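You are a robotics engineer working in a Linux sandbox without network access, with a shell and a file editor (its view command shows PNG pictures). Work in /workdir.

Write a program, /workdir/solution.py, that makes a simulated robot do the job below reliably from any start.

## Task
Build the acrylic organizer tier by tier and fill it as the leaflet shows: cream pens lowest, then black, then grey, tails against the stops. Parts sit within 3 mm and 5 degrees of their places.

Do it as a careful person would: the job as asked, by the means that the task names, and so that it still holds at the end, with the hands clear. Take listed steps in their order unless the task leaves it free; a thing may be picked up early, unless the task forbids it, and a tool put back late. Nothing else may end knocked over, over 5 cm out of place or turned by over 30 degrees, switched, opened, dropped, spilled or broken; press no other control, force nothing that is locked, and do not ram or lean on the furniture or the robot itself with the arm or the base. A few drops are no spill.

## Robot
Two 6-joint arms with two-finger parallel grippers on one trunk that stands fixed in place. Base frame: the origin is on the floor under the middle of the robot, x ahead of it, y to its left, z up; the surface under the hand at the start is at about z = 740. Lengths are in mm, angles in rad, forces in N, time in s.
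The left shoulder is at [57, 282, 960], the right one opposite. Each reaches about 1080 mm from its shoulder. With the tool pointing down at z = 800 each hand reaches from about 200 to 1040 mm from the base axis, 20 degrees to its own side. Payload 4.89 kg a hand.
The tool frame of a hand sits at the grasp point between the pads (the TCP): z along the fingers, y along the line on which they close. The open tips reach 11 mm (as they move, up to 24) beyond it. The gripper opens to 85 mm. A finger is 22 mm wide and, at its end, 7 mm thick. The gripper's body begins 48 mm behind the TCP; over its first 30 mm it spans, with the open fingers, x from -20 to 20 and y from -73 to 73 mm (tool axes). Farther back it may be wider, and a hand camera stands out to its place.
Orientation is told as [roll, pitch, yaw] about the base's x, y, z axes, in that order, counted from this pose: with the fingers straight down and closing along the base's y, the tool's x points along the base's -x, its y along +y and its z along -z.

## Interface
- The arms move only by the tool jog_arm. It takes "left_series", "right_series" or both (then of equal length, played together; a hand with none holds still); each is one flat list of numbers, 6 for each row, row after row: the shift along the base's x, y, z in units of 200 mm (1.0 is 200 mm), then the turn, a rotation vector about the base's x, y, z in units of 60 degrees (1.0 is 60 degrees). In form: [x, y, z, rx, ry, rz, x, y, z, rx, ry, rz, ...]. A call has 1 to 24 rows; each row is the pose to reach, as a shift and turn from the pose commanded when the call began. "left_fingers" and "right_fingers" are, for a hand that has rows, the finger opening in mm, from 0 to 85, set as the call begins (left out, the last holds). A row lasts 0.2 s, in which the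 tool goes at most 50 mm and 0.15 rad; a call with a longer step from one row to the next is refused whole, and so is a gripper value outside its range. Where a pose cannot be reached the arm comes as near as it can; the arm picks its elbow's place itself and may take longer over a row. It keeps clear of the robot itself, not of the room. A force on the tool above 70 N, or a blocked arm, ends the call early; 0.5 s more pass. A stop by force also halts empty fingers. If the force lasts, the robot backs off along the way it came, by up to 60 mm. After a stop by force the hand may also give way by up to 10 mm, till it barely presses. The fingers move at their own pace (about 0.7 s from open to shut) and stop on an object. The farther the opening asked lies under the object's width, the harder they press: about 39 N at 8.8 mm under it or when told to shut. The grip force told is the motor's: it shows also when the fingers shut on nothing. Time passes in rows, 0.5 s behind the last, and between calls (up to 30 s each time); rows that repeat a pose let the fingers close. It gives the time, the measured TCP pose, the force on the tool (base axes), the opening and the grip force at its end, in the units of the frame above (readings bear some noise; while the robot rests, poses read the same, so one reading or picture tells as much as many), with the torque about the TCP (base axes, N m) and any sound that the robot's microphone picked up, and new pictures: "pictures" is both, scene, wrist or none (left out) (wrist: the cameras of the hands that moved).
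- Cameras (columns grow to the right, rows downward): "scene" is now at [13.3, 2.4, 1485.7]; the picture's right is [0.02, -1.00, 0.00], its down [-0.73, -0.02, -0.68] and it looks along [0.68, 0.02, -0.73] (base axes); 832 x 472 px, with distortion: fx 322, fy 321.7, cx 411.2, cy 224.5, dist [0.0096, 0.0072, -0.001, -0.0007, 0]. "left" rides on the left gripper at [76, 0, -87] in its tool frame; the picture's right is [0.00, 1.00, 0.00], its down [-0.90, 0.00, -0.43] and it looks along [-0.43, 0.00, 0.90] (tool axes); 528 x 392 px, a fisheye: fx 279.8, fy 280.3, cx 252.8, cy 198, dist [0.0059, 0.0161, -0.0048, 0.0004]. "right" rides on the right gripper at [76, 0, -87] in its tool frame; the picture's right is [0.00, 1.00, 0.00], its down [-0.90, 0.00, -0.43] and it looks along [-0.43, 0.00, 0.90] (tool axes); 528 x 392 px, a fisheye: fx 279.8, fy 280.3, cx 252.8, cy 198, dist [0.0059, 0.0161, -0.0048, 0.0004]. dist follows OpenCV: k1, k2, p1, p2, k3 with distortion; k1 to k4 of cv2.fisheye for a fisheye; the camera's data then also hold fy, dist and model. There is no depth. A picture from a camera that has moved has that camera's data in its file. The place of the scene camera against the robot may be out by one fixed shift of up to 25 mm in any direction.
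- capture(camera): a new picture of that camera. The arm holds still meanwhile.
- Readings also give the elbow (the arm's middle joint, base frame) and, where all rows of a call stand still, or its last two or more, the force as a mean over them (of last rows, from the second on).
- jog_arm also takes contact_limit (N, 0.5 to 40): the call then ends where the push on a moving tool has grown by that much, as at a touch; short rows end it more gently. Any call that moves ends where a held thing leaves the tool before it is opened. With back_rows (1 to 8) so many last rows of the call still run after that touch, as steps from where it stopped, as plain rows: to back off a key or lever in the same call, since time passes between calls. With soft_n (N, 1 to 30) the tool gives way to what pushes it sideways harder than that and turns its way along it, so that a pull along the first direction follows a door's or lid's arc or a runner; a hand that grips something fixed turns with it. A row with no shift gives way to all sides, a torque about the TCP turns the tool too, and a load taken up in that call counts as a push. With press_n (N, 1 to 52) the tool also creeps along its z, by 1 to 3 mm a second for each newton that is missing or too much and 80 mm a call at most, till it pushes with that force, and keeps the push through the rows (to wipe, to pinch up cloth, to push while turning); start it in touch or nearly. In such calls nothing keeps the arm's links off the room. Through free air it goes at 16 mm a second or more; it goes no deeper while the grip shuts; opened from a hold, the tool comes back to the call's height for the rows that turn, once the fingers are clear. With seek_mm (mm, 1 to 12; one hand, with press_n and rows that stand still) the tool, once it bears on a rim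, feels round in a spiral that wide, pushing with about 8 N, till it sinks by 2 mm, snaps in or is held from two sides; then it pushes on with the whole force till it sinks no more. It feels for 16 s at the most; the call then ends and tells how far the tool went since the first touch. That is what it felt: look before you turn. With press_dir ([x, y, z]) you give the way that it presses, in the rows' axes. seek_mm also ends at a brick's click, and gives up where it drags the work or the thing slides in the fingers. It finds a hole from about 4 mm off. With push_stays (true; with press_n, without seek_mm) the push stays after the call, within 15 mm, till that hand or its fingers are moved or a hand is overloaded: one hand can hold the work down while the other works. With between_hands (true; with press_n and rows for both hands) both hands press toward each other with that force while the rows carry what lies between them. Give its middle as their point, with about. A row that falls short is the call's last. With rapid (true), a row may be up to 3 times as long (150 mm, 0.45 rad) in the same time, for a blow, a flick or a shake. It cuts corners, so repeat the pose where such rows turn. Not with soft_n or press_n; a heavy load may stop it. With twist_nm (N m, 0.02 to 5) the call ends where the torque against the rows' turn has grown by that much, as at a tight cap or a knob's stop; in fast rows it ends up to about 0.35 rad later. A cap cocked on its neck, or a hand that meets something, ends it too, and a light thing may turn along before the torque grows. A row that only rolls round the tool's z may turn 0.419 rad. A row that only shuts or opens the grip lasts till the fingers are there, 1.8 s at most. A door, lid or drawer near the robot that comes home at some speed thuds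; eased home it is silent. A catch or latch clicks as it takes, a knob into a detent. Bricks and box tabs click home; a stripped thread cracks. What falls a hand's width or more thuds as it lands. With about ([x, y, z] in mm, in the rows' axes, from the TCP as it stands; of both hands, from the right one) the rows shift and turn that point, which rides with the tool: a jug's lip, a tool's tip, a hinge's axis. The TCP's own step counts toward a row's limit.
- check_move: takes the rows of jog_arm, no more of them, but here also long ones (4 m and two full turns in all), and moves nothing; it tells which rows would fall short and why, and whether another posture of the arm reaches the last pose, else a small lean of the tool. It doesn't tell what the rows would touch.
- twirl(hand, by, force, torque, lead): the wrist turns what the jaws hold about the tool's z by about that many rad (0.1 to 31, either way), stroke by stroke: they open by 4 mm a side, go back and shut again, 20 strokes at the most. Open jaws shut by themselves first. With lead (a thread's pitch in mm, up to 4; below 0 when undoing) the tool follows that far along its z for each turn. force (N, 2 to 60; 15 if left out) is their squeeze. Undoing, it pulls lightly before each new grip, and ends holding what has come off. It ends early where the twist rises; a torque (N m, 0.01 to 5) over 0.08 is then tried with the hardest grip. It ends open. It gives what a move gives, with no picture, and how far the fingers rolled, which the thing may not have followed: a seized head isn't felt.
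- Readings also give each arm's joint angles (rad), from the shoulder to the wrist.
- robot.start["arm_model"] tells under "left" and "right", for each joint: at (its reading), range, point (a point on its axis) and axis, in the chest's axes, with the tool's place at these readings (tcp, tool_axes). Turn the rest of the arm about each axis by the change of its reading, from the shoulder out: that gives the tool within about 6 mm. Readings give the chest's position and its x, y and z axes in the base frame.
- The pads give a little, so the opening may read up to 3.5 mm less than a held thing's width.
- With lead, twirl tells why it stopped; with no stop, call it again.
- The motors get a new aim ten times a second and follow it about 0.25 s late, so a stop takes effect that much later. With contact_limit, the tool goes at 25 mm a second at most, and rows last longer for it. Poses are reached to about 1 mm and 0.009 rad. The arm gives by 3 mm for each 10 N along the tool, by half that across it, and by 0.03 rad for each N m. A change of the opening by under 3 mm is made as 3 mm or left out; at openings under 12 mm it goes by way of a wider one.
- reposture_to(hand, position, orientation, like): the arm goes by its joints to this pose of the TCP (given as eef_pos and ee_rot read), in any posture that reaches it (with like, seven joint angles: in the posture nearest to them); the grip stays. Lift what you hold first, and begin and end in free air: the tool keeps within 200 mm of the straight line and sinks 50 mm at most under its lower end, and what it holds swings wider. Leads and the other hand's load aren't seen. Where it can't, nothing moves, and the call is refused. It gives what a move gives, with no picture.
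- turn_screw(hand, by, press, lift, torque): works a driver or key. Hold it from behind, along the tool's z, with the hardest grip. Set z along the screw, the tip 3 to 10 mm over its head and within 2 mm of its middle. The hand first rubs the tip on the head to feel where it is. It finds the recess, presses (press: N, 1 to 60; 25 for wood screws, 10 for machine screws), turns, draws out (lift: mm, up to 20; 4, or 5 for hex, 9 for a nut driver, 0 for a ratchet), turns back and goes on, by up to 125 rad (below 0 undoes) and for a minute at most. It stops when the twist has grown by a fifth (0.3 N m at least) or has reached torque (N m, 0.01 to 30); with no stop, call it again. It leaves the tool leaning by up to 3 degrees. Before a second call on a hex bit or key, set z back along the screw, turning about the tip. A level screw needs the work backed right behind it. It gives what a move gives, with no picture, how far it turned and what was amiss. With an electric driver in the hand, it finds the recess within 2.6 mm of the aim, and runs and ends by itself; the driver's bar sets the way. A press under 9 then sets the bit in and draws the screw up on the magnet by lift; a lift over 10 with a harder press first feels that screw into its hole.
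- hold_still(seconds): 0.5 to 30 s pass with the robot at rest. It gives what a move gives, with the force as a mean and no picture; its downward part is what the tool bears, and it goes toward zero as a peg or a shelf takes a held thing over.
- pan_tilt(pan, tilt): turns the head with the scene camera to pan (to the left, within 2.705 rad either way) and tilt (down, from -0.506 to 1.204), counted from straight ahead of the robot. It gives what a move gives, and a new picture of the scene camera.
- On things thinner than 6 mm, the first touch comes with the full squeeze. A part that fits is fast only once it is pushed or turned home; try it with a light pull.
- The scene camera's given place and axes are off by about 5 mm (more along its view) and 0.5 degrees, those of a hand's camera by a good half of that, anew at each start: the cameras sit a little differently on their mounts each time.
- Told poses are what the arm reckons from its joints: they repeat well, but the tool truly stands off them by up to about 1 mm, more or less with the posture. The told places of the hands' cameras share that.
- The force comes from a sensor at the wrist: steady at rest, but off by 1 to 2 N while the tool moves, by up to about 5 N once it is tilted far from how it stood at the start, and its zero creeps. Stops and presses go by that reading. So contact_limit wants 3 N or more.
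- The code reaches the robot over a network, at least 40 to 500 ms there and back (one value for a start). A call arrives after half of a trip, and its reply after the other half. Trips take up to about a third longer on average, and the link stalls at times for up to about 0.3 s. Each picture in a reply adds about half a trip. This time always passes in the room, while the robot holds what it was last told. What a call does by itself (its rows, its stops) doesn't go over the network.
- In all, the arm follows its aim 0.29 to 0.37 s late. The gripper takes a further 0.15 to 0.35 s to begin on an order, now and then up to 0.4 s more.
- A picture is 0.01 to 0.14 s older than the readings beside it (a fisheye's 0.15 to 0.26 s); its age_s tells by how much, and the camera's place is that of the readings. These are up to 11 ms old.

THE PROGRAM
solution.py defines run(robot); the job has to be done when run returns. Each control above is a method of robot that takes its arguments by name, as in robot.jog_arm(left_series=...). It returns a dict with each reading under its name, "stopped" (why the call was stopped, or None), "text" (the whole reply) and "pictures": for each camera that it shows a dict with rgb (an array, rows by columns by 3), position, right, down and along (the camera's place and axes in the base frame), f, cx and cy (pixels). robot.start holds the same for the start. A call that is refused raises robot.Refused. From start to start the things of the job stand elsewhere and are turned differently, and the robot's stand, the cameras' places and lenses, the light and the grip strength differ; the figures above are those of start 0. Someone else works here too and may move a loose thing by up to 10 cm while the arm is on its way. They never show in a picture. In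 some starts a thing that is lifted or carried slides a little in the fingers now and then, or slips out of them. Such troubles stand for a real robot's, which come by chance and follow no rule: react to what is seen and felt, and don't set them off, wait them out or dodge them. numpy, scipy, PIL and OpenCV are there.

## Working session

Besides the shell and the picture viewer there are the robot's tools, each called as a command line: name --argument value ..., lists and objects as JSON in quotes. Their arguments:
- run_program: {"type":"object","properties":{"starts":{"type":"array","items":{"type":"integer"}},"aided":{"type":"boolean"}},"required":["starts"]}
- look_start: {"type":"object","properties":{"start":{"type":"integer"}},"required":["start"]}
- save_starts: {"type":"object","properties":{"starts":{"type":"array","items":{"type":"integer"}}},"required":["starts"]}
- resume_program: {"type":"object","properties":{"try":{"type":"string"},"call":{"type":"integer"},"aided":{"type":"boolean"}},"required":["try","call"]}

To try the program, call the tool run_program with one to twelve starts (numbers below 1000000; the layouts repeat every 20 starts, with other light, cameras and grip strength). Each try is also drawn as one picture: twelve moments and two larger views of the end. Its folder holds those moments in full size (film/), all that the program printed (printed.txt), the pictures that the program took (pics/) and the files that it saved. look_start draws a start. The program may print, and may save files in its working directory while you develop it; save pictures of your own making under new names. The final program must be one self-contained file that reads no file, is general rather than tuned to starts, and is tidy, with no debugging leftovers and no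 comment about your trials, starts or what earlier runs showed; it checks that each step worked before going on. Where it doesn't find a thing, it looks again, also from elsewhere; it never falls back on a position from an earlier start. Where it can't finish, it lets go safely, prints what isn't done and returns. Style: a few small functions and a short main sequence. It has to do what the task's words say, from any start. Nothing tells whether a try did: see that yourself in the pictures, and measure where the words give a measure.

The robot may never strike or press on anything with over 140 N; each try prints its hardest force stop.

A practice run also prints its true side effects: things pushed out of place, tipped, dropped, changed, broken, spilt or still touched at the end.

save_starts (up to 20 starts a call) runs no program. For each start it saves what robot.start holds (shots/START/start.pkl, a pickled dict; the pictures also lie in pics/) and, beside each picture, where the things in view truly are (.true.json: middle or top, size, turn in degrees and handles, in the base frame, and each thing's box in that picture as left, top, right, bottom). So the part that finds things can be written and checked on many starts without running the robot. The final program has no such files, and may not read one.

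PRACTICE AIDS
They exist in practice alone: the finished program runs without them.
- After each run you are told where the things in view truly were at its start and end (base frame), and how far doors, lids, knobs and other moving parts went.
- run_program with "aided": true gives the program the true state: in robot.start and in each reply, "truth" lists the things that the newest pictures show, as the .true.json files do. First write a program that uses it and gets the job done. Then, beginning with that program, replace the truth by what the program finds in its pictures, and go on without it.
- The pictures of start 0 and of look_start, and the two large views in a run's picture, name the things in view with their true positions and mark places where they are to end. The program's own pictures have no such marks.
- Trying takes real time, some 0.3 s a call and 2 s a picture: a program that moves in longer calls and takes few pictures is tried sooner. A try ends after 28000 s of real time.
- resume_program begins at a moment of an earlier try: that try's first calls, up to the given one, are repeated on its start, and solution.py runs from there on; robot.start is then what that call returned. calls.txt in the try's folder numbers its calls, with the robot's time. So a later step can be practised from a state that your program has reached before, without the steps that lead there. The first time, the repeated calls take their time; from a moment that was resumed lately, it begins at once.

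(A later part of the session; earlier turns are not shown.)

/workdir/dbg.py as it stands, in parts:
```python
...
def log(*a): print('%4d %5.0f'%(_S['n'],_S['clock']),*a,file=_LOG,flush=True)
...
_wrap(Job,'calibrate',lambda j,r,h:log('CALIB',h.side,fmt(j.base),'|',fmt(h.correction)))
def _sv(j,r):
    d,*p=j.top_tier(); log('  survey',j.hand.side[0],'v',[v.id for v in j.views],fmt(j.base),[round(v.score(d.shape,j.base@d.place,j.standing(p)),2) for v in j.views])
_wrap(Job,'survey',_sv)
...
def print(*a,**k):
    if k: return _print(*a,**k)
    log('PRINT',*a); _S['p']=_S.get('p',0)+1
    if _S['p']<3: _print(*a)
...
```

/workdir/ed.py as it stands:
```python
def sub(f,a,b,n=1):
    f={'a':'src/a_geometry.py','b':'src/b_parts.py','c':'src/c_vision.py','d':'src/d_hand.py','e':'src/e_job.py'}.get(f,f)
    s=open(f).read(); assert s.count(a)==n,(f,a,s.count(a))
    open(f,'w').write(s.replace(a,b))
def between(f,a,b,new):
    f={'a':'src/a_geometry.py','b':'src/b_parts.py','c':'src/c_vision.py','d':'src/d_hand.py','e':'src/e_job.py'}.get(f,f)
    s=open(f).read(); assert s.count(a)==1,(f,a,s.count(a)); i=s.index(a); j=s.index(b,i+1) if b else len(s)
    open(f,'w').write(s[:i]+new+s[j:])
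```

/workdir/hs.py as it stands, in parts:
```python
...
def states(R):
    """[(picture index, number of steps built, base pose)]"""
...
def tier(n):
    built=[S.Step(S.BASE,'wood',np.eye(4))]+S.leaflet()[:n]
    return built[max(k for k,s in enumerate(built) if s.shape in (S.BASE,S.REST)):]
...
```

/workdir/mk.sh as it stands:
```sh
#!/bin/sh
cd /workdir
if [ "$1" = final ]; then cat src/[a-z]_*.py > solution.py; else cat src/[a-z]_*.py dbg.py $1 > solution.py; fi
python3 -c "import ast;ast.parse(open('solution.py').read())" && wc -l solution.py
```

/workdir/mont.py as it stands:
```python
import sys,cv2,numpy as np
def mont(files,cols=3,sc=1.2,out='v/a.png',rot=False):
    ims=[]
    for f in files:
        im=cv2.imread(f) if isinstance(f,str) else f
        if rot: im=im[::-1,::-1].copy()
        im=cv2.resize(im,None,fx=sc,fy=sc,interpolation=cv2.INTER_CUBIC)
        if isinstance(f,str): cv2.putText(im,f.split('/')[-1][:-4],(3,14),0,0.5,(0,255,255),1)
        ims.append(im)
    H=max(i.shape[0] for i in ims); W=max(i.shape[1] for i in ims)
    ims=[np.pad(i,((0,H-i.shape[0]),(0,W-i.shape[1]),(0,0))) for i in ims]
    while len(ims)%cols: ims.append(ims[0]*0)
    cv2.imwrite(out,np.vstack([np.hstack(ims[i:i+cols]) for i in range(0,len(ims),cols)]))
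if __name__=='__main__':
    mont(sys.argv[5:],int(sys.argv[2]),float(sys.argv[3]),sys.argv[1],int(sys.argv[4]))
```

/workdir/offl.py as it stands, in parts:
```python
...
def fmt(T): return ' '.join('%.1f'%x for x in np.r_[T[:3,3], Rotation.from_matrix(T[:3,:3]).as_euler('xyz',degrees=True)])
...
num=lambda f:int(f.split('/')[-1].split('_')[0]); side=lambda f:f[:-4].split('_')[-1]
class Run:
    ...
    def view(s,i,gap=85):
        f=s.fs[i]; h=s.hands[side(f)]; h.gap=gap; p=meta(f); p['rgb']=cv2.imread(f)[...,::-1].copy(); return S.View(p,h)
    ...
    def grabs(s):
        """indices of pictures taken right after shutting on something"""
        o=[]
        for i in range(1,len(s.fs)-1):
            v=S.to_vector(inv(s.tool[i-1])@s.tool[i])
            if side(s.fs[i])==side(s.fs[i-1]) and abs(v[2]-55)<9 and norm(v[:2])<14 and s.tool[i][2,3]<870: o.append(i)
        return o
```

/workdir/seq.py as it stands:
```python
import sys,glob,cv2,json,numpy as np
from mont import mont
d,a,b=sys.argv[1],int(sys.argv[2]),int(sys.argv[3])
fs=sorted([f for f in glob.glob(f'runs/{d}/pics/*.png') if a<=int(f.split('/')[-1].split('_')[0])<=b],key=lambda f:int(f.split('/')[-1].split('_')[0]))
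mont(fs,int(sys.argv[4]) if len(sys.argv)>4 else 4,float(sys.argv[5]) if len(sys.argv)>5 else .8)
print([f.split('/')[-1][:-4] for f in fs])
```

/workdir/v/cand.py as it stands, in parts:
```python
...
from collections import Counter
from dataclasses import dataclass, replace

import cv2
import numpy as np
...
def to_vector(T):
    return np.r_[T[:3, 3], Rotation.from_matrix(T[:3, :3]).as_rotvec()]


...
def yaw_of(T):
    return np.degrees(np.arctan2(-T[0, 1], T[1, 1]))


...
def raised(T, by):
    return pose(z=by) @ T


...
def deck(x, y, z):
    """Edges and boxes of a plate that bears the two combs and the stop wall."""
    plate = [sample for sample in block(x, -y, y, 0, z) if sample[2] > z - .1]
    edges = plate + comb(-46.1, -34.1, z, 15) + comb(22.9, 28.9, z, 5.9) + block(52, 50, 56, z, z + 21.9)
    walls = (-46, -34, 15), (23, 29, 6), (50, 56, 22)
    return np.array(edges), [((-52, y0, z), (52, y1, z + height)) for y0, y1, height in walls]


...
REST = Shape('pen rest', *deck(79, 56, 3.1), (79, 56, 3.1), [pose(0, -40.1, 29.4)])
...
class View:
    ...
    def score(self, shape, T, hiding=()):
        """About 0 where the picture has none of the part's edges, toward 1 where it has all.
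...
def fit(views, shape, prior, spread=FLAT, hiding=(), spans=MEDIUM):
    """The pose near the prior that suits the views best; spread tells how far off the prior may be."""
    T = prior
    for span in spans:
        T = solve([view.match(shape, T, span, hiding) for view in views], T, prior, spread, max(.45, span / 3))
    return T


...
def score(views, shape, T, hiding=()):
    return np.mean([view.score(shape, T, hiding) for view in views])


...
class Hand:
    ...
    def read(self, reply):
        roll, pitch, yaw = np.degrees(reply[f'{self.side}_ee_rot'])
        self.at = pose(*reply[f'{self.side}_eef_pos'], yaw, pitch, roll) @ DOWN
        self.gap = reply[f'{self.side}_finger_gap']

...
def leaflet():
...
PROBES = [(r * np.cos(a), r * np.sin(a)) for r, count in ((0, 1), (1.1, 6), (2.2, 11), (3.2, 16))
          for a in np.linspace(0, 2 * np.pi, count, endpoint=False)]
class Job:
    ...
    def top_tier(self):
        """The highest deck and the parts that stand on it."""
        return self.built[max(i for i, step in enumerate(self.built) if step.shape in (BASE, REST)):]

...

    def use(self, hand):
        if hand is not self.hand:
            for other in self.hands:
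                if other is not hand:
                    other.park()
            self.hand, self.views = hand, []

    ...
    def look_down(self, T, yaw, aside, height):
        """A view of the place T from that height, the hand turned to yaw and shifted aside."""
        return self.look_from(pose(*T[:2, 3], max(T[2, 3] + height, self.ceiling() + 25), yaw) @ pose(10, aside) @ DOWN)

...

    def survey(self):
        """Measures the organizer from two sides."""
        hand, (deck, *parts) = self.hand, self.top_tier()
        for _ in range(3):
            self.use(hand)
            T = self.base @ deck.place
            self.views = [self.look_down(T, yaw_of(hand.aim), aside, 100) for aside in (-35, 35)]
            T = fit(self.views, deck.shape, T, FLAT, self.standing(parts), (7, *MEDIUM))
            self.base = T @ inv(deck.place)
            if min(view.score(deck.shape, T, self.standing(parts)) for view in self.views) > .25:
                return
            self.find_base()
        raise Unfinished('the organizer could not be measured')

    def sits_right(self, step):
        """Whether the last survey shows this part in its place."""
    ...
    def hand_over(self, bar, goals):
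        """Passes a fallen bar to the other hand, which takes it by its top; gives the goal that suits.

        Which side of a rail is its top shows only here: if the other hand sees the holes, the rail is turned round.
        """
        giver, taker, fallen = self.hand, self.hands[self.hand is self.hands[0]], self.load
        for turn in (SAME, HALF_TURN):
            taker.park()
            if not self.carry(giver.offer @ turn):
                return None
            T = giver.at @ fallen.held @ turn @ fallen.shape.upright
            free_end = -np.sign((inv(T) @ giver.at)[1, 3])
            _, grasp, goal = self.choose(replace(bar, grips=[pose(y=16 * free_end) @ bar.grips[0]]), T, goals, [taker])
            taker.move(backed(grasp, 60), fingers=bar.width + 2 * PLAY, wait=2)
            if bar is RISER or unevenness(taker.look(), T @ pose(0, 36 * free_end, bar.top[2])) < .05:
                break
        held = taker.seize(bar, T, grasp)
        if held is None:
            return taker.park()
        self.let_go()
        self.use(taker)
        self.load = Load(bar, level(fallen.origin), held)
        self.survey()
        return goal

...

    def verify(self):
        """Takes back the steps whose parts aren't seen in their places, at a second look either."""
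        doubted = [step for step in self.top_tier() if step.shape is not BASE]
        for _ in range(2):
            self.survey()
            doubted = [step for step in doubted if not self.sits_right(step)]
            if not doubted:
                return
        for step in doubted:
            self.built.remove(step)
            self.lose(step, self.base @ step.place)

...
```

```bash
cd /workdir && cat > r7.py <<'E'
from hs import *
from multiprocessing import Pool
def one(d):
    R=Run(d); st=states(R); G=R.grabs(); steps=S.leaflet(); out=[]
    for (i0,n0,_,b0),(i1,n1,_,b1) in zip(st,st[1:]):
        if n1!=n0+1 or steps[n0].shape is S.PEN: continue
        s=steps[n0]; g=[g for g in G if i0<g<i1][-1]; nprobe=i1-g-2
        v=R.view(g,12); w=R.view(g+1,12); tt=tier(n0); deck=tt[0]
        # load from the grab picture and from the hover picture
        res=[]
        cands=[inv(s.shape.grips[0]@t@S.DOWN) for t in (S.SAME,S.HALF_TURN)]
        k=int(np.argmax([(w.tool@c)[:3,1]@b0[:3,1] for c in cands])); held=cands[k]
        f1=S.fit([v],s.shape,v.tool@held,(1,3,1.5,1,1,1) if s.shape.slim else (3,1,1.5,1,1,1)); f2=S.fit([w],s.shape,w.tool@held,(1,3,1.5,1,1,1) if s.shape.slim else (3,1,1.5,1,1,1))
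        hid=[(p.shape,b0@p.place) for p in tt[1:]]+[(s.shape,f2)]
        D=S.fit([w],deck.shape,b0@deck.place,S.FLAT,hid,S.NARROW); hb=D@inv(deck.place)
        rel=inv(S.raised(hb@s.place,28))@f2; nom=inv(S.raised(b0@s.place,28))@w.tool@held
        dk=S.to_vector(inv(b0)@hb); turned=R.tool[i0][:3,0]@w.tool[:3,0]
        p=S.PROBES[min(nprobe,33)]
        out.append((nprobe,f'{d[-4:]} {num(R.fs[g])} {s.shape.name[:5]:5s} probes {nprobe:2d} ({p[0]:.1f} {p[1]:.1f}) turned {turned:.0f} | grab {fmt(inv(v.tool@held)@f1)} | hover {fmt(inv(w.tool@held)@f2)} ({w.score(s.shape,f2):.2f}) | deck {dk[0]:.1f} {dk[1]:.1f} | rel {fmt(rel)}'))
    return out
if __name__=='__main__':
    A=[]
    with Pool(2) as p:
        for r in p.imap(one,sorted(sum([glob.glob(f'runs/{a}*') for a in sys.argv[1:]],[]))): A+=r
    print(len(A),np.bincount([a[0] for a in A]))
    for n,l in A:
        if n>0: print(l)
    print('--'); 
    for n,l in [a for a in A if a[0]==0][::12]: print(l)
E
time SOL=v/cand.py python3 r7.py 023 025
```

```text
185 [159  14   0   3   1   2   2   1   0   0   0   0   0   0   0   1   1   1]
5004 555 rail  probes  3 (-0.5 1.0) turned -1 | grab -0.2 -0.6 0.6 0.4 -0.2 0.0 | hover -0.3 -1.1 0.2 0.2 0.1 0.1 (0.86) | deck -0.1 -0.2 | rel -0.3 -2.0 -1.4 -0.4 0.2 0.1
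5005 222 pen r probes  1 (1.1 0.0) turned -0 | grab 0.0 0.6 0.5 0.1 0.2 0.3 | hover 0.1 0.6 0.4 0.1 0.1 0.3 (0.81) | deck -0.5 0.1 | rel 0.8 0.6 0.4 0.3 -0.2 0.6
5005 393 riser probes  6 (0.5 -1.0) turned 1 | grab 0.5 -0.3 0.7 -0.3 0.5 0.1 | hover 0.3 0.1 0.9 -0.0 0.7 0.1 (0.87) | deck -0.1 -0.5 | rel -0.7 -0.4 -0.2 -0.2 0.9 0.1
5005 609 rail  probes  1 (1.1 0.0) turned 1 | grab 0.5 -0.9 -0.7 -0.4 0.3 0.3 | hover 0.6 0.8 -0.7 0.0 0.8 0.1 (0.57) | deck 0.1 -0.4 | rel -0.4 2.1 -1.6 0.1 0.6 0.4
5008 424 riser probes  1 (1.1 0.0) turned 1 | grab -0.1 1.8 1.9 -0.1 -0.1 0.3 | hover -0.1 1.6 1.8 -0.1 -0.0 0.2 (0.89) | deck -0.1 -0.6 | rel -0.1 1.1 1.3 0.4 0.4 0.1
5008 622 rail  probes  1 (1.1 0.0) turned -1 | grab 0.1 0.0 -0.1 -0.3 -0.2 0.1 | hover 0.2 0.3 -0.6 -0.2 -0.2 0.2 (0.82) | deck 0.2 0.0 | rel 0.3 0.7 -1.0 0.2 -0.2 0.3
5013 411 riser probes  6 (0.5 -1.0) turned 1 | grab -0.0 0.5 0.3 0.2 -0.2 0.0 | hover -0.0 0.7 0.4 0.3 -0.2 -0.0 (0.79) | deck -0.2 -0.1 | rel -1.2 -0.0 -0.7 0.1 -0.2 -0.0
5014 166 riser probes  7 (2.2 0.0) turned -0 | grab -0.3 -0.0 1.3 -0.2 -0.7 0.0 | hover -0.1 -0.2 1.1 -0.2 -0.8 0.0 (0.90) | deck 0.5 -0.6 | rel -0.6 1.3 -0.5 -0.6 -0.9 -0.6
5014 223 riser probes  1 (1.1 0.0) turned 1 | grab -0.3 -0.2 1.9 -0.3 -0.2 0.1 | hover 0.1 -0.3 -3.0 1.0 -0.7 0.0 (0.74) | deck -0.2 -0.2 | rel 0.3 0.2 -3.6 1.2 -0.7 0.0
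5014 424 riser probes  5 (-0.6 -1.0) turned 1 | grab -0.4 -0.2 1.3 -0.2 0.0 0.1 | hover -0.3 -0.4 1.1 -0.3 -0.0 -0.0 (0.84) | deck -0.3 -0.2 | rel 0.3 -0.1 0.3 -0.5 -0.1 -0.3
5014 637 rail  probes  1 (1.1 0.0) turned 1 | grab -0.2 -0.2 0.8 -0.0 -0.2 0.1 | hover -0.2 -0.3 1.0 0.0 -0.4 -0.0 (0.84) | deck -0.4 -0.0 | rel -0.2 -0.4 0.1 -0.0 -0.6 -0.3
5015 400 riser probes  1 (1.1 0.0) turned 1 | grab 0.2 0.5 1.0 -0.5 -0.1 -0.0 | hover 0.3 0.5 1.0 -0.5 -0.0 0.0 (0.85) | deck 0.2 0.1 | rel -0.4 0.7 -0.2 -0.1 0.1 0.1
5015 596 rail  probes  1 (1.1 0.0) turned 1 | grab 0.4 0.7 0.6 -0.6 -0.3 -0.1 | hover 0.2 1.1 1.1 -0.2 0.0 0.0 (0.90) | deck 0.1 0.2 | rel -0.8 0.3 0.4 -1.0 -0.1 0.1
6018 426 riser probes  5 (-0.6 -1.0) turned 1 | grab 0.3 -0.2 -0.3 -0.2 0.2 0.4 | hover 0.2 0.1 -0.1 0.0 0.5 0.5 (0.83) | deck 0.5 -0.9 | rel 0.6 1.0 -1.4 0.6 0.6 0.4
6018 472 pen r probes  3 (-0.5 1.0) turned 0 | grab 0.1 0.4 0.5 -0.0 0.0 0.5 | hover 0.1 0.5 0.5 0.2 -0.1 0.6 (0.80) | deck -0.6 0.1 | rel 1.3 -0.7 -0.6 0.7 0.2 0.2
6018 625 rail  probes  3 (-0.5 1.0) turned 0 | grab 0.5 -0.2 -1.8 0.6 -0.2 0.4 | hover 0.3 -0.4 -2.0 0.5 0.3 0.6 (0.83) | deck -0.2 1.5 | rel 0.6 -1.1 -2.3 -0.1 0.5 0.4
6018 663 rail  probes 16 (0.9 -2.0) turned -1 | grab -0.3 0.8 -2.5 -0.1 -0.2 0.6 | hover -0.0 0.3 -0.3 0.0 -0.2 0.6 (0.75) | deck -0.1 -1.0 | rel 0.3 0.7 -1.0 -0.4 0.7 0.8
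6019 432 riser probes  1 (1.1 0.0) turned 1 | grab 0.3 1.0 0.9 -0.1 0.2 -0.4 | hover 0.3 0.6 0.5 -0.3 0.3 -0.2 (0.83) | deck 0.2 -0.1 | rel -0.5 -0.8 0.0 -0.2 0.4 -0.3
6019 629 rail  probes  1 (1.1 0.0) turned -1 | grab -0.2 0.3 -0.4 -0.2 -0.3 -0.1 | hover -0.2 0.3 -0.0 -0.2 -0.2 0.0 (0.72) | deck -0.2 0.0 | rel 0.5 0.2 -1.1 0.5 0.3 0.1
6020 224 riser probes  1 (1.1 0.0) turned -0 | grab 0.3 -0.0 0.5 -0.2 -0.3 0.3 | hover 0.5 -0.1 0.5 -0.2 -0.5 0.3 (0.88) | deck 0.2 0.5 | rel -0.7 0.7 -0.7 -0.4 -0.4 0.1
6020 255 riser probes 17 (1.9 -1.2) turned 1 | grab 0.3 0.8 0.5 -0.2 -0.4 0.2 | hover 0.6 0.8 0.4 -0.2 -0.7 0.2 (0.89) | deck 0.2 -0.2 | rel 0.4 1.3 -0.2 -0.3 -0.8 0.2
6020 493 riser probes  1 (1.1 0.0) turned 0 | grab 0.3 -0.5 0.2 -0.1 -0.3 0.2 | hover 0.4 0.1 -3.3 0.8 -0.0 0.2 (0.65) | deck 0.2 0.6 | rel 0.3 0.7 -4.5 0.6 -0.4 -0.2
6020 520 riser probes  1 (1.1 0.0) turned 1 | grab 0.3 0.2 1.1 0.0 0.1 0.1 | hover 0.3 0.2 1.0 0.0 0.2 0.1 (0.87) | deck -0.2 -0.3 | rel -0.1 1.5 -0.6 -0.1 0.0 -0.3
6020 717 rail  probes 15 (-0.3 -2.2) turned -1 | grab -0.3 0.5 0.6 0.4 -0.3 0.4 | hover -0.2 0.2 0.9 -0.0 -0.3 0.3 (0.85) | deck -0.2 -0.5 | rel 0.2 0.1 -0.6 0.1 -0.1 0.3
6023 401 riser probes  1 (1.1 0.0) turned 1 | grab 0.2 -0.1 0.3 0.1 0.6 0.1 | hover 0.4 -0.2 0.2 -0.1 0.3 0.0 (0.86) | deck 0.3 -0.0 | rel 0.5 0.5 -0.6 -0.5 0.4 0.2
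6023 601 rail  probes  4 (-1.1 0.0) turned 1 | grab 0.3 0.5 0.4 0.4 0.3 0.2 | hover 0.4 0.1 0.3 0.3 0.1 0.1 (0.85) | deck 0.1 -0.2 | rel 0.9 -0.1 -0.6 0.3 -0.2 0.5
--
5004 166 riser probes  0 (0.0 0.0) turned -1 | grab -0.3 -0.1 1.0 -0.0 0.2 0.2 | hover -0.4 -0.4 0.7 -0.2 0.4 0.2 (0.92) | deck 0.4 0.0 | rel -1.4 -1.7 -0.2 -0.6 0.7 0.1
5006 206 riser probes  0 (0.0 0.0) turned 1 | grab -0.1 0.4 0.8 0.1 -0.2 -0.2 | hover 0.0 0.7 0.6 0.3 -0.3 -0.3 (0.90) | deck -0.0 -0.4 | rel 0.0 0.7 -0.0 0.5 -0.5 0.1
5007 429 riser probes  0 (0.0 0.0) turned 1 | grab 0.2 0.7 0.6 -0.3 -0.2 -0.1 | hover 0.5 0.8 0.4 -0.2 -0.6 -0.2 (0.83) | deck 0.1 0.6 | rel 0.5 0.2 -0.1 0.3 -1.0 0.1
5009 257 pen r probes  0 (0.0 0.0) turned 0 | grab -0.7 0.0 0.7 0.1 0.2 -0.2 | hover -0.1 -0.0 -2.9 -0.2 -0.3 -0.3 (0.80) | deck 0.4 -0.1 | rel 0.3 -0.7 -3.3 -0.4 -0.9 -0.1
5010 556 rail  probes  0 (0.0 0.0) turned 0 | grab 0.2 -0.5 -0.9 -0.1 -0.1 0.1 | hover 0.0 -0.4 -0.8 0.3 0.2 0.2 (0.76) | deck 0.2 0.2 | rel -0.7 -0.5 -1.2 0.4 0.0 0.4
5012 225 pen r probes  0 (0.0 0.0) turned -0 | grab -0.3 0.0 0.4 0.4 0.6 -0.1 | hover -0.1 0.0 0.5 0.4 0.5 -0.2 (0.79) | deck 0.1 0.0 | rel -0.7 -0.5 -0.2 0.0 -0.0 -0.2
5013 634 rail  probes  0 (0.0 0.0) turned 1 | grab -0.0 -0.1 -0.1 0.1 0.1 -0.1 | hover 0.0 -0.2 -0.5 0.1 -0.1 0.1 (0.91) | deck 0.3 -0.4 | rel -0.9 -0.2 -1.2 -0.1 -0.4 0.3
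6016 196 riser probes  0 (0.0 0.0) turned 1 | grab -0.2 -0.6 0.9 -0.3 -0.0 -0.2 | hover -0.3 -1.2 0.5 -0.6 0.1 -0.2 (0.89) | deck -0.3 -0.1 | rel 0.3 -2.2 -0.5 -1.0 0.1 0.0
6017 446 pen r probes  0 (0.0 0.0) turned -0 | grab 0.1 0.2 1.1 0.0 -0.1 0.2 | hover 0.2 0.3 1.1 0.3 -0.2 0.4 (0.76) | deck -0.4 0.8 | rel 0.9 -0.5 0.1 0.4 -0.2 0.4
6019 602 rail  probes  0 (0.0 0.0) turned -0 | grab 0.4 0.7 0.3 -0.3 0.1 -0.1 | hover 0.1 0.4 -0.2 -0.3 0.7 -0.0 (0.80) | deck 0.7 0.2 | rel -1.0 -0.9 -0.8 -0.4 0.4 -0.1
6022 421 pen r probes  0 (0.0 0.0) turned 0 | grab 0.0 -0.2 1.4 0.4 0.4 -0.1 | hover 0.2 -0.2 1.3 0.4 0.3 -0.2 (0.75) | deck 0.1 -0.2 | rel 0.4 0.5 0.0 0.4 0.0 0.0
6024 417 pen r probes  0 (0.0 0.0) turned 0 | grab -0.4 0.2 0.7 0.2 0.5 -0.0 | hover -0.3 0.3 0.6 0.3 0.5 0.1 (0.75) | deck -0.2 0.4 | rel -0.1 -0.9 0.3 0.1 -0.2 -0.3
6026 233 riser probes  0 (0.0 0.0) turned 1 | grab 0.2 -0.2 0.6 0.0 0.3 -0.1 | hover 0.3 -0.0 0.4 0.1 0.2 -0.1 (0.92) | deck 0.3 0.4 | rel -0.3 -0.2 0.3 0.3 -0.2 -0.3
6027 466 pen r probes  0 (0.0 0.0) turned -0 | grab 0.3 0.2 0.8 -0.2 0.2 0.2 | hover 0.4 0.2 0.8 -0.2 0.1 0.2 (0.78) | deck 0.2 0.4 | rel 0.4 -0.6 -0.4 -0.6 -0.1 -0.1
real	0m14.782s
user	0m26.233s
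sys	0m0.525s
```

```bash
cd /workdir && python3 - <<'E'
from ed import *
sub('e','''    def survey(self):
        """Measures the organizer from two sides."""
        hand, (deck, *parts) = self.hand, self.top_tier()
        for _ in range(3):
            self.use(hand)
            T = self.base @ deck.place
            self.views = [self.look_down(T, yaw_of(hand.aim), aside, 100) for aside in (-35, 35)]
''','''    def survey(self, turn=0):
        """Measures the organizer from two sides, with the hand turned by so much from how it stands."""
        hand, (deck, *parts) = self.hand, self.top_tier()
        for more in (0, 0, 90, 180):
            self.use(hand)
            T, yaw = self.base @ deck.place, yaw_of(hand.aim) + turn + more
            self.views = [self.look_down(T, yaw, aside, 100) for aside in (-35, 35)]
''')
between('e',"    def verify(self):","        for step in doubted:\n            self.built.remove",'''    def verify(self):
        """Takes back the steps whose parts aren't seen in their places, from whichever side and by either hand."""
        deck, *parts = self.top_tier()
        doubted = parts or [deck] * (deck.shape is REST)
        for hand, turn in product((self.hand, self.idle_hand()), (0, 180)):
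            self.use(hand)
            self.survey(turn)
            doubted = [step for step in doubted if not self.sits_right(step)]
            if not doubted:
                return
''')
sub('e',"self.hand, self.hands[self.hand is self.hands[0]], self.load","self.hand, self.idle_hand(), self.load")
sub('e','''    def use(self, hand):
''','''    def idle_hand(self):
        return self.hands[self.hand is self.hands[0]]

    def use(self, hand):
''')
sub('a',"from dataclasses import dataclass, replace\n","from dataclasses import dataclass, replace\nfrom itertools import product\n")
d=open('dbg.py').read()
d=d.replace("def _sv(j,r):","def _sv(j,r,turn=0):").replace("log('  survey',j.hand.side[0],","log('  survey',turn,j.hand.side[0],")
open('dbg.py','w').write(d)
E
./mk.sh; cat smoke.py | head -30
```

```text
1194 solution.py
from o2 import *
v=mkview('shots/6/pics/000_left.png')
print('base',fmt(clearest(v,BASE,'wood',TABLE)))
for sh,f,z in ((RAIL,'wood',744),(RISER,'acrylic',744),(REST,'acrylic',744),(PEN,'black',756)):
    t=time.time(); print(sh.name,[(int(T[0,3]),int(T[1,3]),round(v.score(sh,T),2)) for T in sightings(v,sh,f,z)],round(time.time()-t,1))
import ast,builtins
tree=ast.parse(src); names={n.id for n in ast.walk(tree) if isinstance(n,ast.Name) and isinstance(n.ctx,ast.Load)}
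defined={n.id for n in ast.walk(tree) if isinstance(n,ast.Name) and not isinstance(n.ctx,ast.Load)}|{a.arg for n in ast.walk(tree) if isinstance(n,ast.arguments) for a in n.args+n.kwonlyargs+[x for x in (n.vararg,n.kwarg) if x]}|{n.name for n in ast.walk(tree) if isinstance(n,(ast.FunctionDef,ast.ClassDef,ast.ExceptHandler))}
print('undefined',names-defined-set(dir(builtins))-{'np','cv2','inv','norm','Rotation','dataclass','replace','Counter'},'unused',{n.name for n in ast.walk(tree) if isinstance(n,ast.FunctionDef)}-names-{n.attr for n in ast.walk(tree) if isinstance(n,ast.Attribute)})
at={n.attr for n in ast.walk(tree) if isinstance(n,ast.Attribute) and isinstance(n.value,ast.Name) and n.value.id in('self','job','hand','view','load')}
st={n.attr for n in ast.walk(tree) if isinstance(n,ast.Attribute) and isinstance(n.ctx,ast.Store)}
print('attrs?',at-st-defined)
```

run_program --starts '[6021,7001,7010,6022]'

```text
start 6021: the program ran to its end; ended at 1140 s after 435 calls; force stops 0; side effects: none; picture: runs/027_start6021/film.png
truly, at the start (base frame, mm): organizer base middle [506.0, 180.0, 760.0], turned 23.0 degrees; sign pen middle [450.0, -131.0, 756.0], turned 87.0 degrees; sign pen middle [610.0, -56.0, 756.0], turned -93.0 degrees; sign pen middle [602.0, -196.0, 756.0], turned 87.0 degrees; sign pen middle [453.0, -75.0, 756.0], turned 87.0 degrees; acrylic riser middle [482.0, 411.0, 769.0], turned -89.0 degrees; acrylic riser middle [618.0, 412.0, 769.0], turned -89.0 degrees; acrylic pen rest middle [481.0, 519.0, 757.0], turned -89.0 degrees; technical pen middle [455.0, -47.0, 756.0], turned 87.0 degrees; technical pen middle [607.0, -112.0, 756.0], turned 87.0 degrees; technical pen middle [448.0, -159.0, 756.0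], turned -93.0 degrees; technical pen middle [604.0, -168.0, 756.0], turned 87.0 degrees; acrylic riser middle [483.0, 375.0, 769.0], turned -89.0 degrees; acrylic riser middle [619.0, 376.0, 769.0], turned -89.0 degrees; acrylic pen rest middle [617.0, 520.0, 757.0], turned -89.0 degrees; calligraphy pen middle [451.0, -103.0, 756.0], turned 87.0 degrees
truly, at the end (base frame, mm): organizer base middle [505.0, 180.0, 760.0], turned 23.0 degrees; sign pen middle [524.0, 168.0, 776.0], turned -155.0 degrees; sign pen middle [500.0, 158.0, 776.0], turned -154.0 degrees; sign pen middle [549.0, 178.0, 776.0], turned -156.0 degrees; sign pen middle [476.0, 147.0, 776.0], turned -154.0 degrees; acrylic riser middle [570.0, 207.0, 825.0], turned -157.0 degrees; acrylic riser middle [441.0, 152.0, 825.0], turned -157.0 degrees; acrylic pen rest middle [481.0, 519.0, 757.0], turned -89.0 degrees; technical pen middle [476.0, 147.0, 818.0], turned -157.0 degrees; technical pen middle [500.0, 157.0, 818.0], turned -156.0 degrees; technical pen middle [524.0, 167.0, 818.0], turned -155.0 degrees; technical pen middle [548.0, 177.0, 818.0], turned -157.0 degrees; acrylic riser middle [441.0, 152.0, 783.0], turned -157.0 degrees; acrylic riser middle [569.0, 207.0, 783.0], turned -157.0 degrees; acrylic pen rest middle [505.0, 179.0, 809.0], turned 23.0 degrees; calligraphy pen middle [451.0, -102.0, 756.0], turned 87.0 degrees
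Stopped: the organizer could not be measured.
Not done: acrylic pen rest at [ 0.  0. 98.] on the base.

start 7001: the program ran to its end; ended at 1218 s after 561 calls; force stops 0; side effects: none; picture: runs/027_start7001/film.png
truly, at the start (base frame, mm): organizer base middle [506.0, 180.0, 760.0], turned 23.0 degrees; sign pen middle [450.0, -131.0, 756.0], turned 87.0 degrees; sign pen middle [610.0, -56.0, 756.0], turned -93.0 degrees; sign pen middle [602.0, -196.0, 756.0], turned 87.0 degrees; sign pen middle [453.0, -75.0, 756.0], turned 87.0 degrees; acrylic riser middle [482.0, 411.0, 769.0], turned -89.0 degrees; acrylic riser middle [618.0, 412.0, 769.0], turned -89.0 degrees; acrylic pen rest middle [481.0, 519.0, 757.0], turned -89.0 degrees; technical pen middle [455.0, -47.0, 756.0], turned 87.0 degrees; technical pen middle [607.0, -112.0, 756.0], turned 87.0 degrees; technical pen middle [448.0, -159.0, 756.0], turned -93.0 degrees; technical pen middle [604.0, -168.0, 756.0], turned 87.0 degrees; acrylic riser middle [483.0, 375.0, 769.0], turned -89.0 degrees; acrylic riser middle [619.0, 376.0, 769.0], turned -89.0 degrees; acrylic pen rest middle [617.0, 520.0, 757.0], turned -89.0 degrees; calligraphy pen middle [451.0, -103.0, 756.0], turned 87.0 degrees
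truly, at the end (base frame, mm): organizer base middle [505.0, 179.0, 760.0], turned 23.0 degrees; sign pen middle [523.0, 167.0, 776.0], turned -155.0 degrees; sign pen middle [500.0, 157.0, 776.0], turned -155.0 degrees; sign pen middle [548.0, 178.0, 776.0], turned -157.0 degrees; sign pen middle [476.0, 147.0, 776.0], turned -157.0 degrees; acrylic riser middle [568.0, 207.0, 825.0], turned -157.0 degrees; acrylic riser middle [439.0, 152.0, 825.0], turned -157.0 degrees; acrylic pen rest middle [503.0, 180.0, 851.0], turned 23.0 degrees; technical pen middle [474.0, 148.0, 818.0], turned -157.0 degrees; technical pen middle [498.0, 158.0, 818.0], turned -158.0 degrees; technical pen middle [522.0, 168.0, 818.0], turned -157.0 degrees; technical pen middle [546.0, 178.0, 818.0], turned -156.0 degrees; acrylic riser middle [440.0, 152.0, 783.0], turned -157.0 degrees; acrylic riser middle [568.0, 207.0, 783.0], turned -157.0 degrees; acrylic pen rest middle [503.0, 180.0, 809.0], turned 23.0 degrees; calligraphy pen middle [475.0, 148.0, 860.0], turned -158.0 degrees

start 7010: the program ran to its end; ended at 1256 s after 623 calls; force stops 0; side effects: none; picture: runs/027_start7010/film.png
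truly, at the start (base frame, mm): organizer base middle [479.0, 64.0, 760.0], turned 7.0 degrees; sign pen middle [470.0, -282.0, 756.0], turned 92.0 degrees; sign pen middle [623.0, -193.0, 756.0], turned -88.0 degrees; sign pen middle [627.0, -333.0, 756.0], turned 92.0 degrees; sign pen middle [468.0, -226.0, 756.0], turned 92.0 degrees; acrylic riser middle [464.0, 281.0, 769.0], turned -97.0 degrees; acrylic riser middle [599.0, 264.0, 769.0], turned -97.0 degrees; acrylic pen rest middle [477.0, 389.0, 757.0], turned -97.0 degrees; technical pen middle [467.0, -198.0, 756.0], turned 92.0 degrees; technical pen middle [624.0, -249.0, 756.0], turned 92.0 degrees; technical pen middle [471.0, -310.0, 756.0], turned -88.0 degrees; technical pen middle [626.0, -305.0, 756.0], turned 92.0 degrees; acrylic riser middle [459.0, 246.0, 769.0], turned -97.0 degrees; acrylic riser middle [594.0, 229.0, 769.0], turned -97.0 degrees; acrylic pen rest middle [612.0, 371.0, 757.0], turned -97.0 degrees; calligraphy pen middle [469.0, -254.0, 756.0], turned 92.0 degrees
truly, at the end (base frame, mm): organizer base middle [477.0, 66.0, 760.0], turned 6.0 degrees; sign pen middle [492.0, 49.0, 776.0], turned -170.0 degrees; sign pen middle [466.0, 46.0, 776.0], turned -170.0 degrees; sign pen middle [518.0, 52.0, 776.0], turned -174.0 degrees; sign pen middle [441.0, 44.0, 776.0], turned -174.0 degrees; acrylic riser middle [547.0, 75.0, 825.0], turned -174.0 degrees; acrylic riser middle [408.0, 60.0, 825.0], turned -174.0 degrees; acrylic pen rest middle [477.0, 68.0, 851.0], turned 6.0 degrees; technical pen middle [440.0, 45.0, 818.0], turned -174.0 degrees; technical pen middle [466.0, 47.0, 818.0], turned -174.0 degrees; technical pen middle [492.0, 50.0, 818.0], turned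 -175.0 degrees; technical pen middle [518.0, 53.0, 818.0], turned -174.0 degrees; acrylic riser middle [407.0, 59.0, 783.0], turned -174.0 degrees; acrylic riser middle [547.0, 74.0, 783.0], turned -174.0 degrees; acrylic pen rest middle [477.0, 67.0, 809.0], turned 6.0 degrees; calligraphy pen middle [440.0, 45.0, 860.0], turned -174.0 degrees

start 6022: the program ran to its end; ended at 1083 s after 560 calls; force stops 0; side effects: none; picture: runs/027_start6022/film.png
truly, at the start (base frame, mm): organizer base middle [587.0, 101.0, 760.0], turned -104.0 degrees; sign pen middle [508.0, -144.0, 756.0], turned 82.0 degrees; sign pen middle [674.0, -81.0, 756.0], turned -98.0 degrees; sign pen middle [655.0, -220.0, 756.0], turned 82.0 degrees; sign pen middle [515.0, -88.0, 756.0], turned 82.0 degrees; acrylic riser middle [539.0, 364.0, 769.0], turned -90.0 degrees; acrylic riser middle [675.0, 364.0, 769.0], turned -90.0 degrees; acrylic pen rest middle [539.0, 472.0, 757.0], turned -90.0 degrees; technical pen middle [519.0, -60.0, 756.0], turned 82.0 degrees; technical pen middle [666.0, -137.0, 756.0], turned 82.0 degrees; technical pen middle [504.0, -171.0, 756.0], turned -98.0 degrees; technical pen middle [659.0, -192.0, 756.0], turned 82.0 degrees; acrylic riser middle [539.0, 328.0, 769.0], turned -90.0 degrees; acrylic riser middle [675.0, 328.0, 769.0], turned -90.0 degrees; acrylic pen rest middle [675.0, 472.0, 757.0], turned -90.0 degrees; calligraphy pen middle [512.0, -116.0, 756.0], turned 82.0 degrees
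truly, at the end (base frame, mm): organizer base middle [588.0, 103.0, 760.0], turned -104.0 degrees; sign pen middle [567.0, 95.0, 776.0], turned 78.0 degrees; sign pen middle [573.0, 120.0, 776.0], turned 78.0 degrees; sign pen middle [561.0, 70.0, 776.0], turned 76.0 degrees; sign pen middle [579.0, 145.0, 776.0], turned 77.0 degrees; acrylic riser middle [606.0, 171.0, 825.0], turned -104.0 degrees; acrylic riser middle [571.0, 36.0, 825.0], turned -104.0 degrees; acrylic pen rest middle [589.0, 104.0, 851.0], turned -104.0 degrees; technical pen middle [580.0, 145.0, 818.0], turned 75.0 degrees; technical pen middle [574.0, 120.0, 818.0], turned 77.0 degrees; technical pen middle [568.0, 95.0, 818.0], turned 82.0 degrees; technical pen middle [562.0, 69.0, 818.0], turned 74.0 degrees; acrylic riser middle [605.0, 171.0, 783.0], turned -104.0 degrees; acrylic riser middle [572.0, 35.0, 783.0], turned -104.0 degrees; acrylic pen rest middle [589.0, 103.0, 809.0], turned -104.0 degrees; calligraphy pen middle [581.0, 146.0, 860.0], turned 76.0 degrees
```

```bash
cd /workdir && python3 summ.py 027; sed -n '/STEP 12/,$p' runs/027_start6021/log.txt | cut -c1-150 | head -50;  python3 seq.py 027_start6021 392 480 6 .6
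```

```text
== 027_start6021 installs 13 [' 1140 END real 994']
    433 s12 PRINT Stopped: the organizer could not be measured.
   NOT DONE 7
== 027_start6022 installs 20 [' 1083 END real 844']
== 027_start7001 installs 20 [' 1217 END real 845']
== 027_start7010 installs 20 [' 1256 END real 906']
    197 s4 seat -0.4 -0.9 -0.5 -0.1 0.0 -0.1 12.0 F [-1.  -0.7  0.5] stops 6
    402 s11 seat -0.5 -1.1 0.0 0.3 0.1 -0.1 12.0 F [-0.8 -1.5  1.4] stops 5
 348   722 STEP 12 acrylic riser real 551
 350   726   loose v 102 l []
 352   733   loose v 103 l []
 354   740   loose v 104 l []
 356   746   loose v 105 l []
 358   753   loose v 106 l []
 360   759   loose v 107 l [(482, 411, 744, 0.67)]
 365   776   tri v [108, 109] 483.4 409.7 741.5 0.3 -0.5 90.0 [0.66, 0.8]
 370   783   pick l 11.9 -0.2 0.0 29.1 -179.6 0.5 90.0
 374   788   inhand v 111 px 0 true []
 374   788   hover 412 0.24 riser
 376   794    STOP touch [569.3, 206.2, 826.3] 11.9 [0.5, -0.5, 0.4]
 376   794   seat 0.0 0.6 -3.0 0.2 -0.2 -0.1 11.9 F [ 0.3 -0.7  0.4] stops 1
 385   805 BASE 423.4 -65.1 740.0 0.0 0.0 86.3
 395   856 BASE 432.9 -91.8 740.0 0.0 0.0 86.3
 417  1015 BASE 474.6 493.4 740.0 0.0 0.0 89.9
 433  1121 BASE 462.0 487.2 740.0 0.0 0.0 89.7
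 433  1121 PRINT Stopped: the organizer could not be measured.
 434  1140 PRINT Not done: acrylic pen rest at [ 0.  0. 98.] on the base.
 434  1140 PRINT Not done: grey pen at [-39. -19. 120.] on the base.
 434  1140 PRINT Not done: grey pen at [-13. -19. 120.] on the base.
 434  1140 PRINT Not done: grey pen at [ 13. -19. 120.] on the base.
 434  1140 PRINT Not done: grey pen at [ 39. -19. 120.] on the base.
 434  1140 PRINT Not done: wood rail at [-70.   0. 102.] on the base.
 434  1140 PRINT Not done: wood rail at [ 70.   0. 102.] on the base.
 434  1140 END real 994
['393_left', '395_left', '397_left', '399_left', '401_left', '404_left', '409_left', '414_left', '421_left', '423_left', '425_left', '427_left', '430_left', '432_left', '434_left', '436_left', '439_left', '441_left', '443_left', '445_left', '448_right', '451_right', '453_right', '455_right', '458_right', '461_left', '464_left', '466_left', '470_left', '472_left', '474_left', '476_left', '479_left']
```

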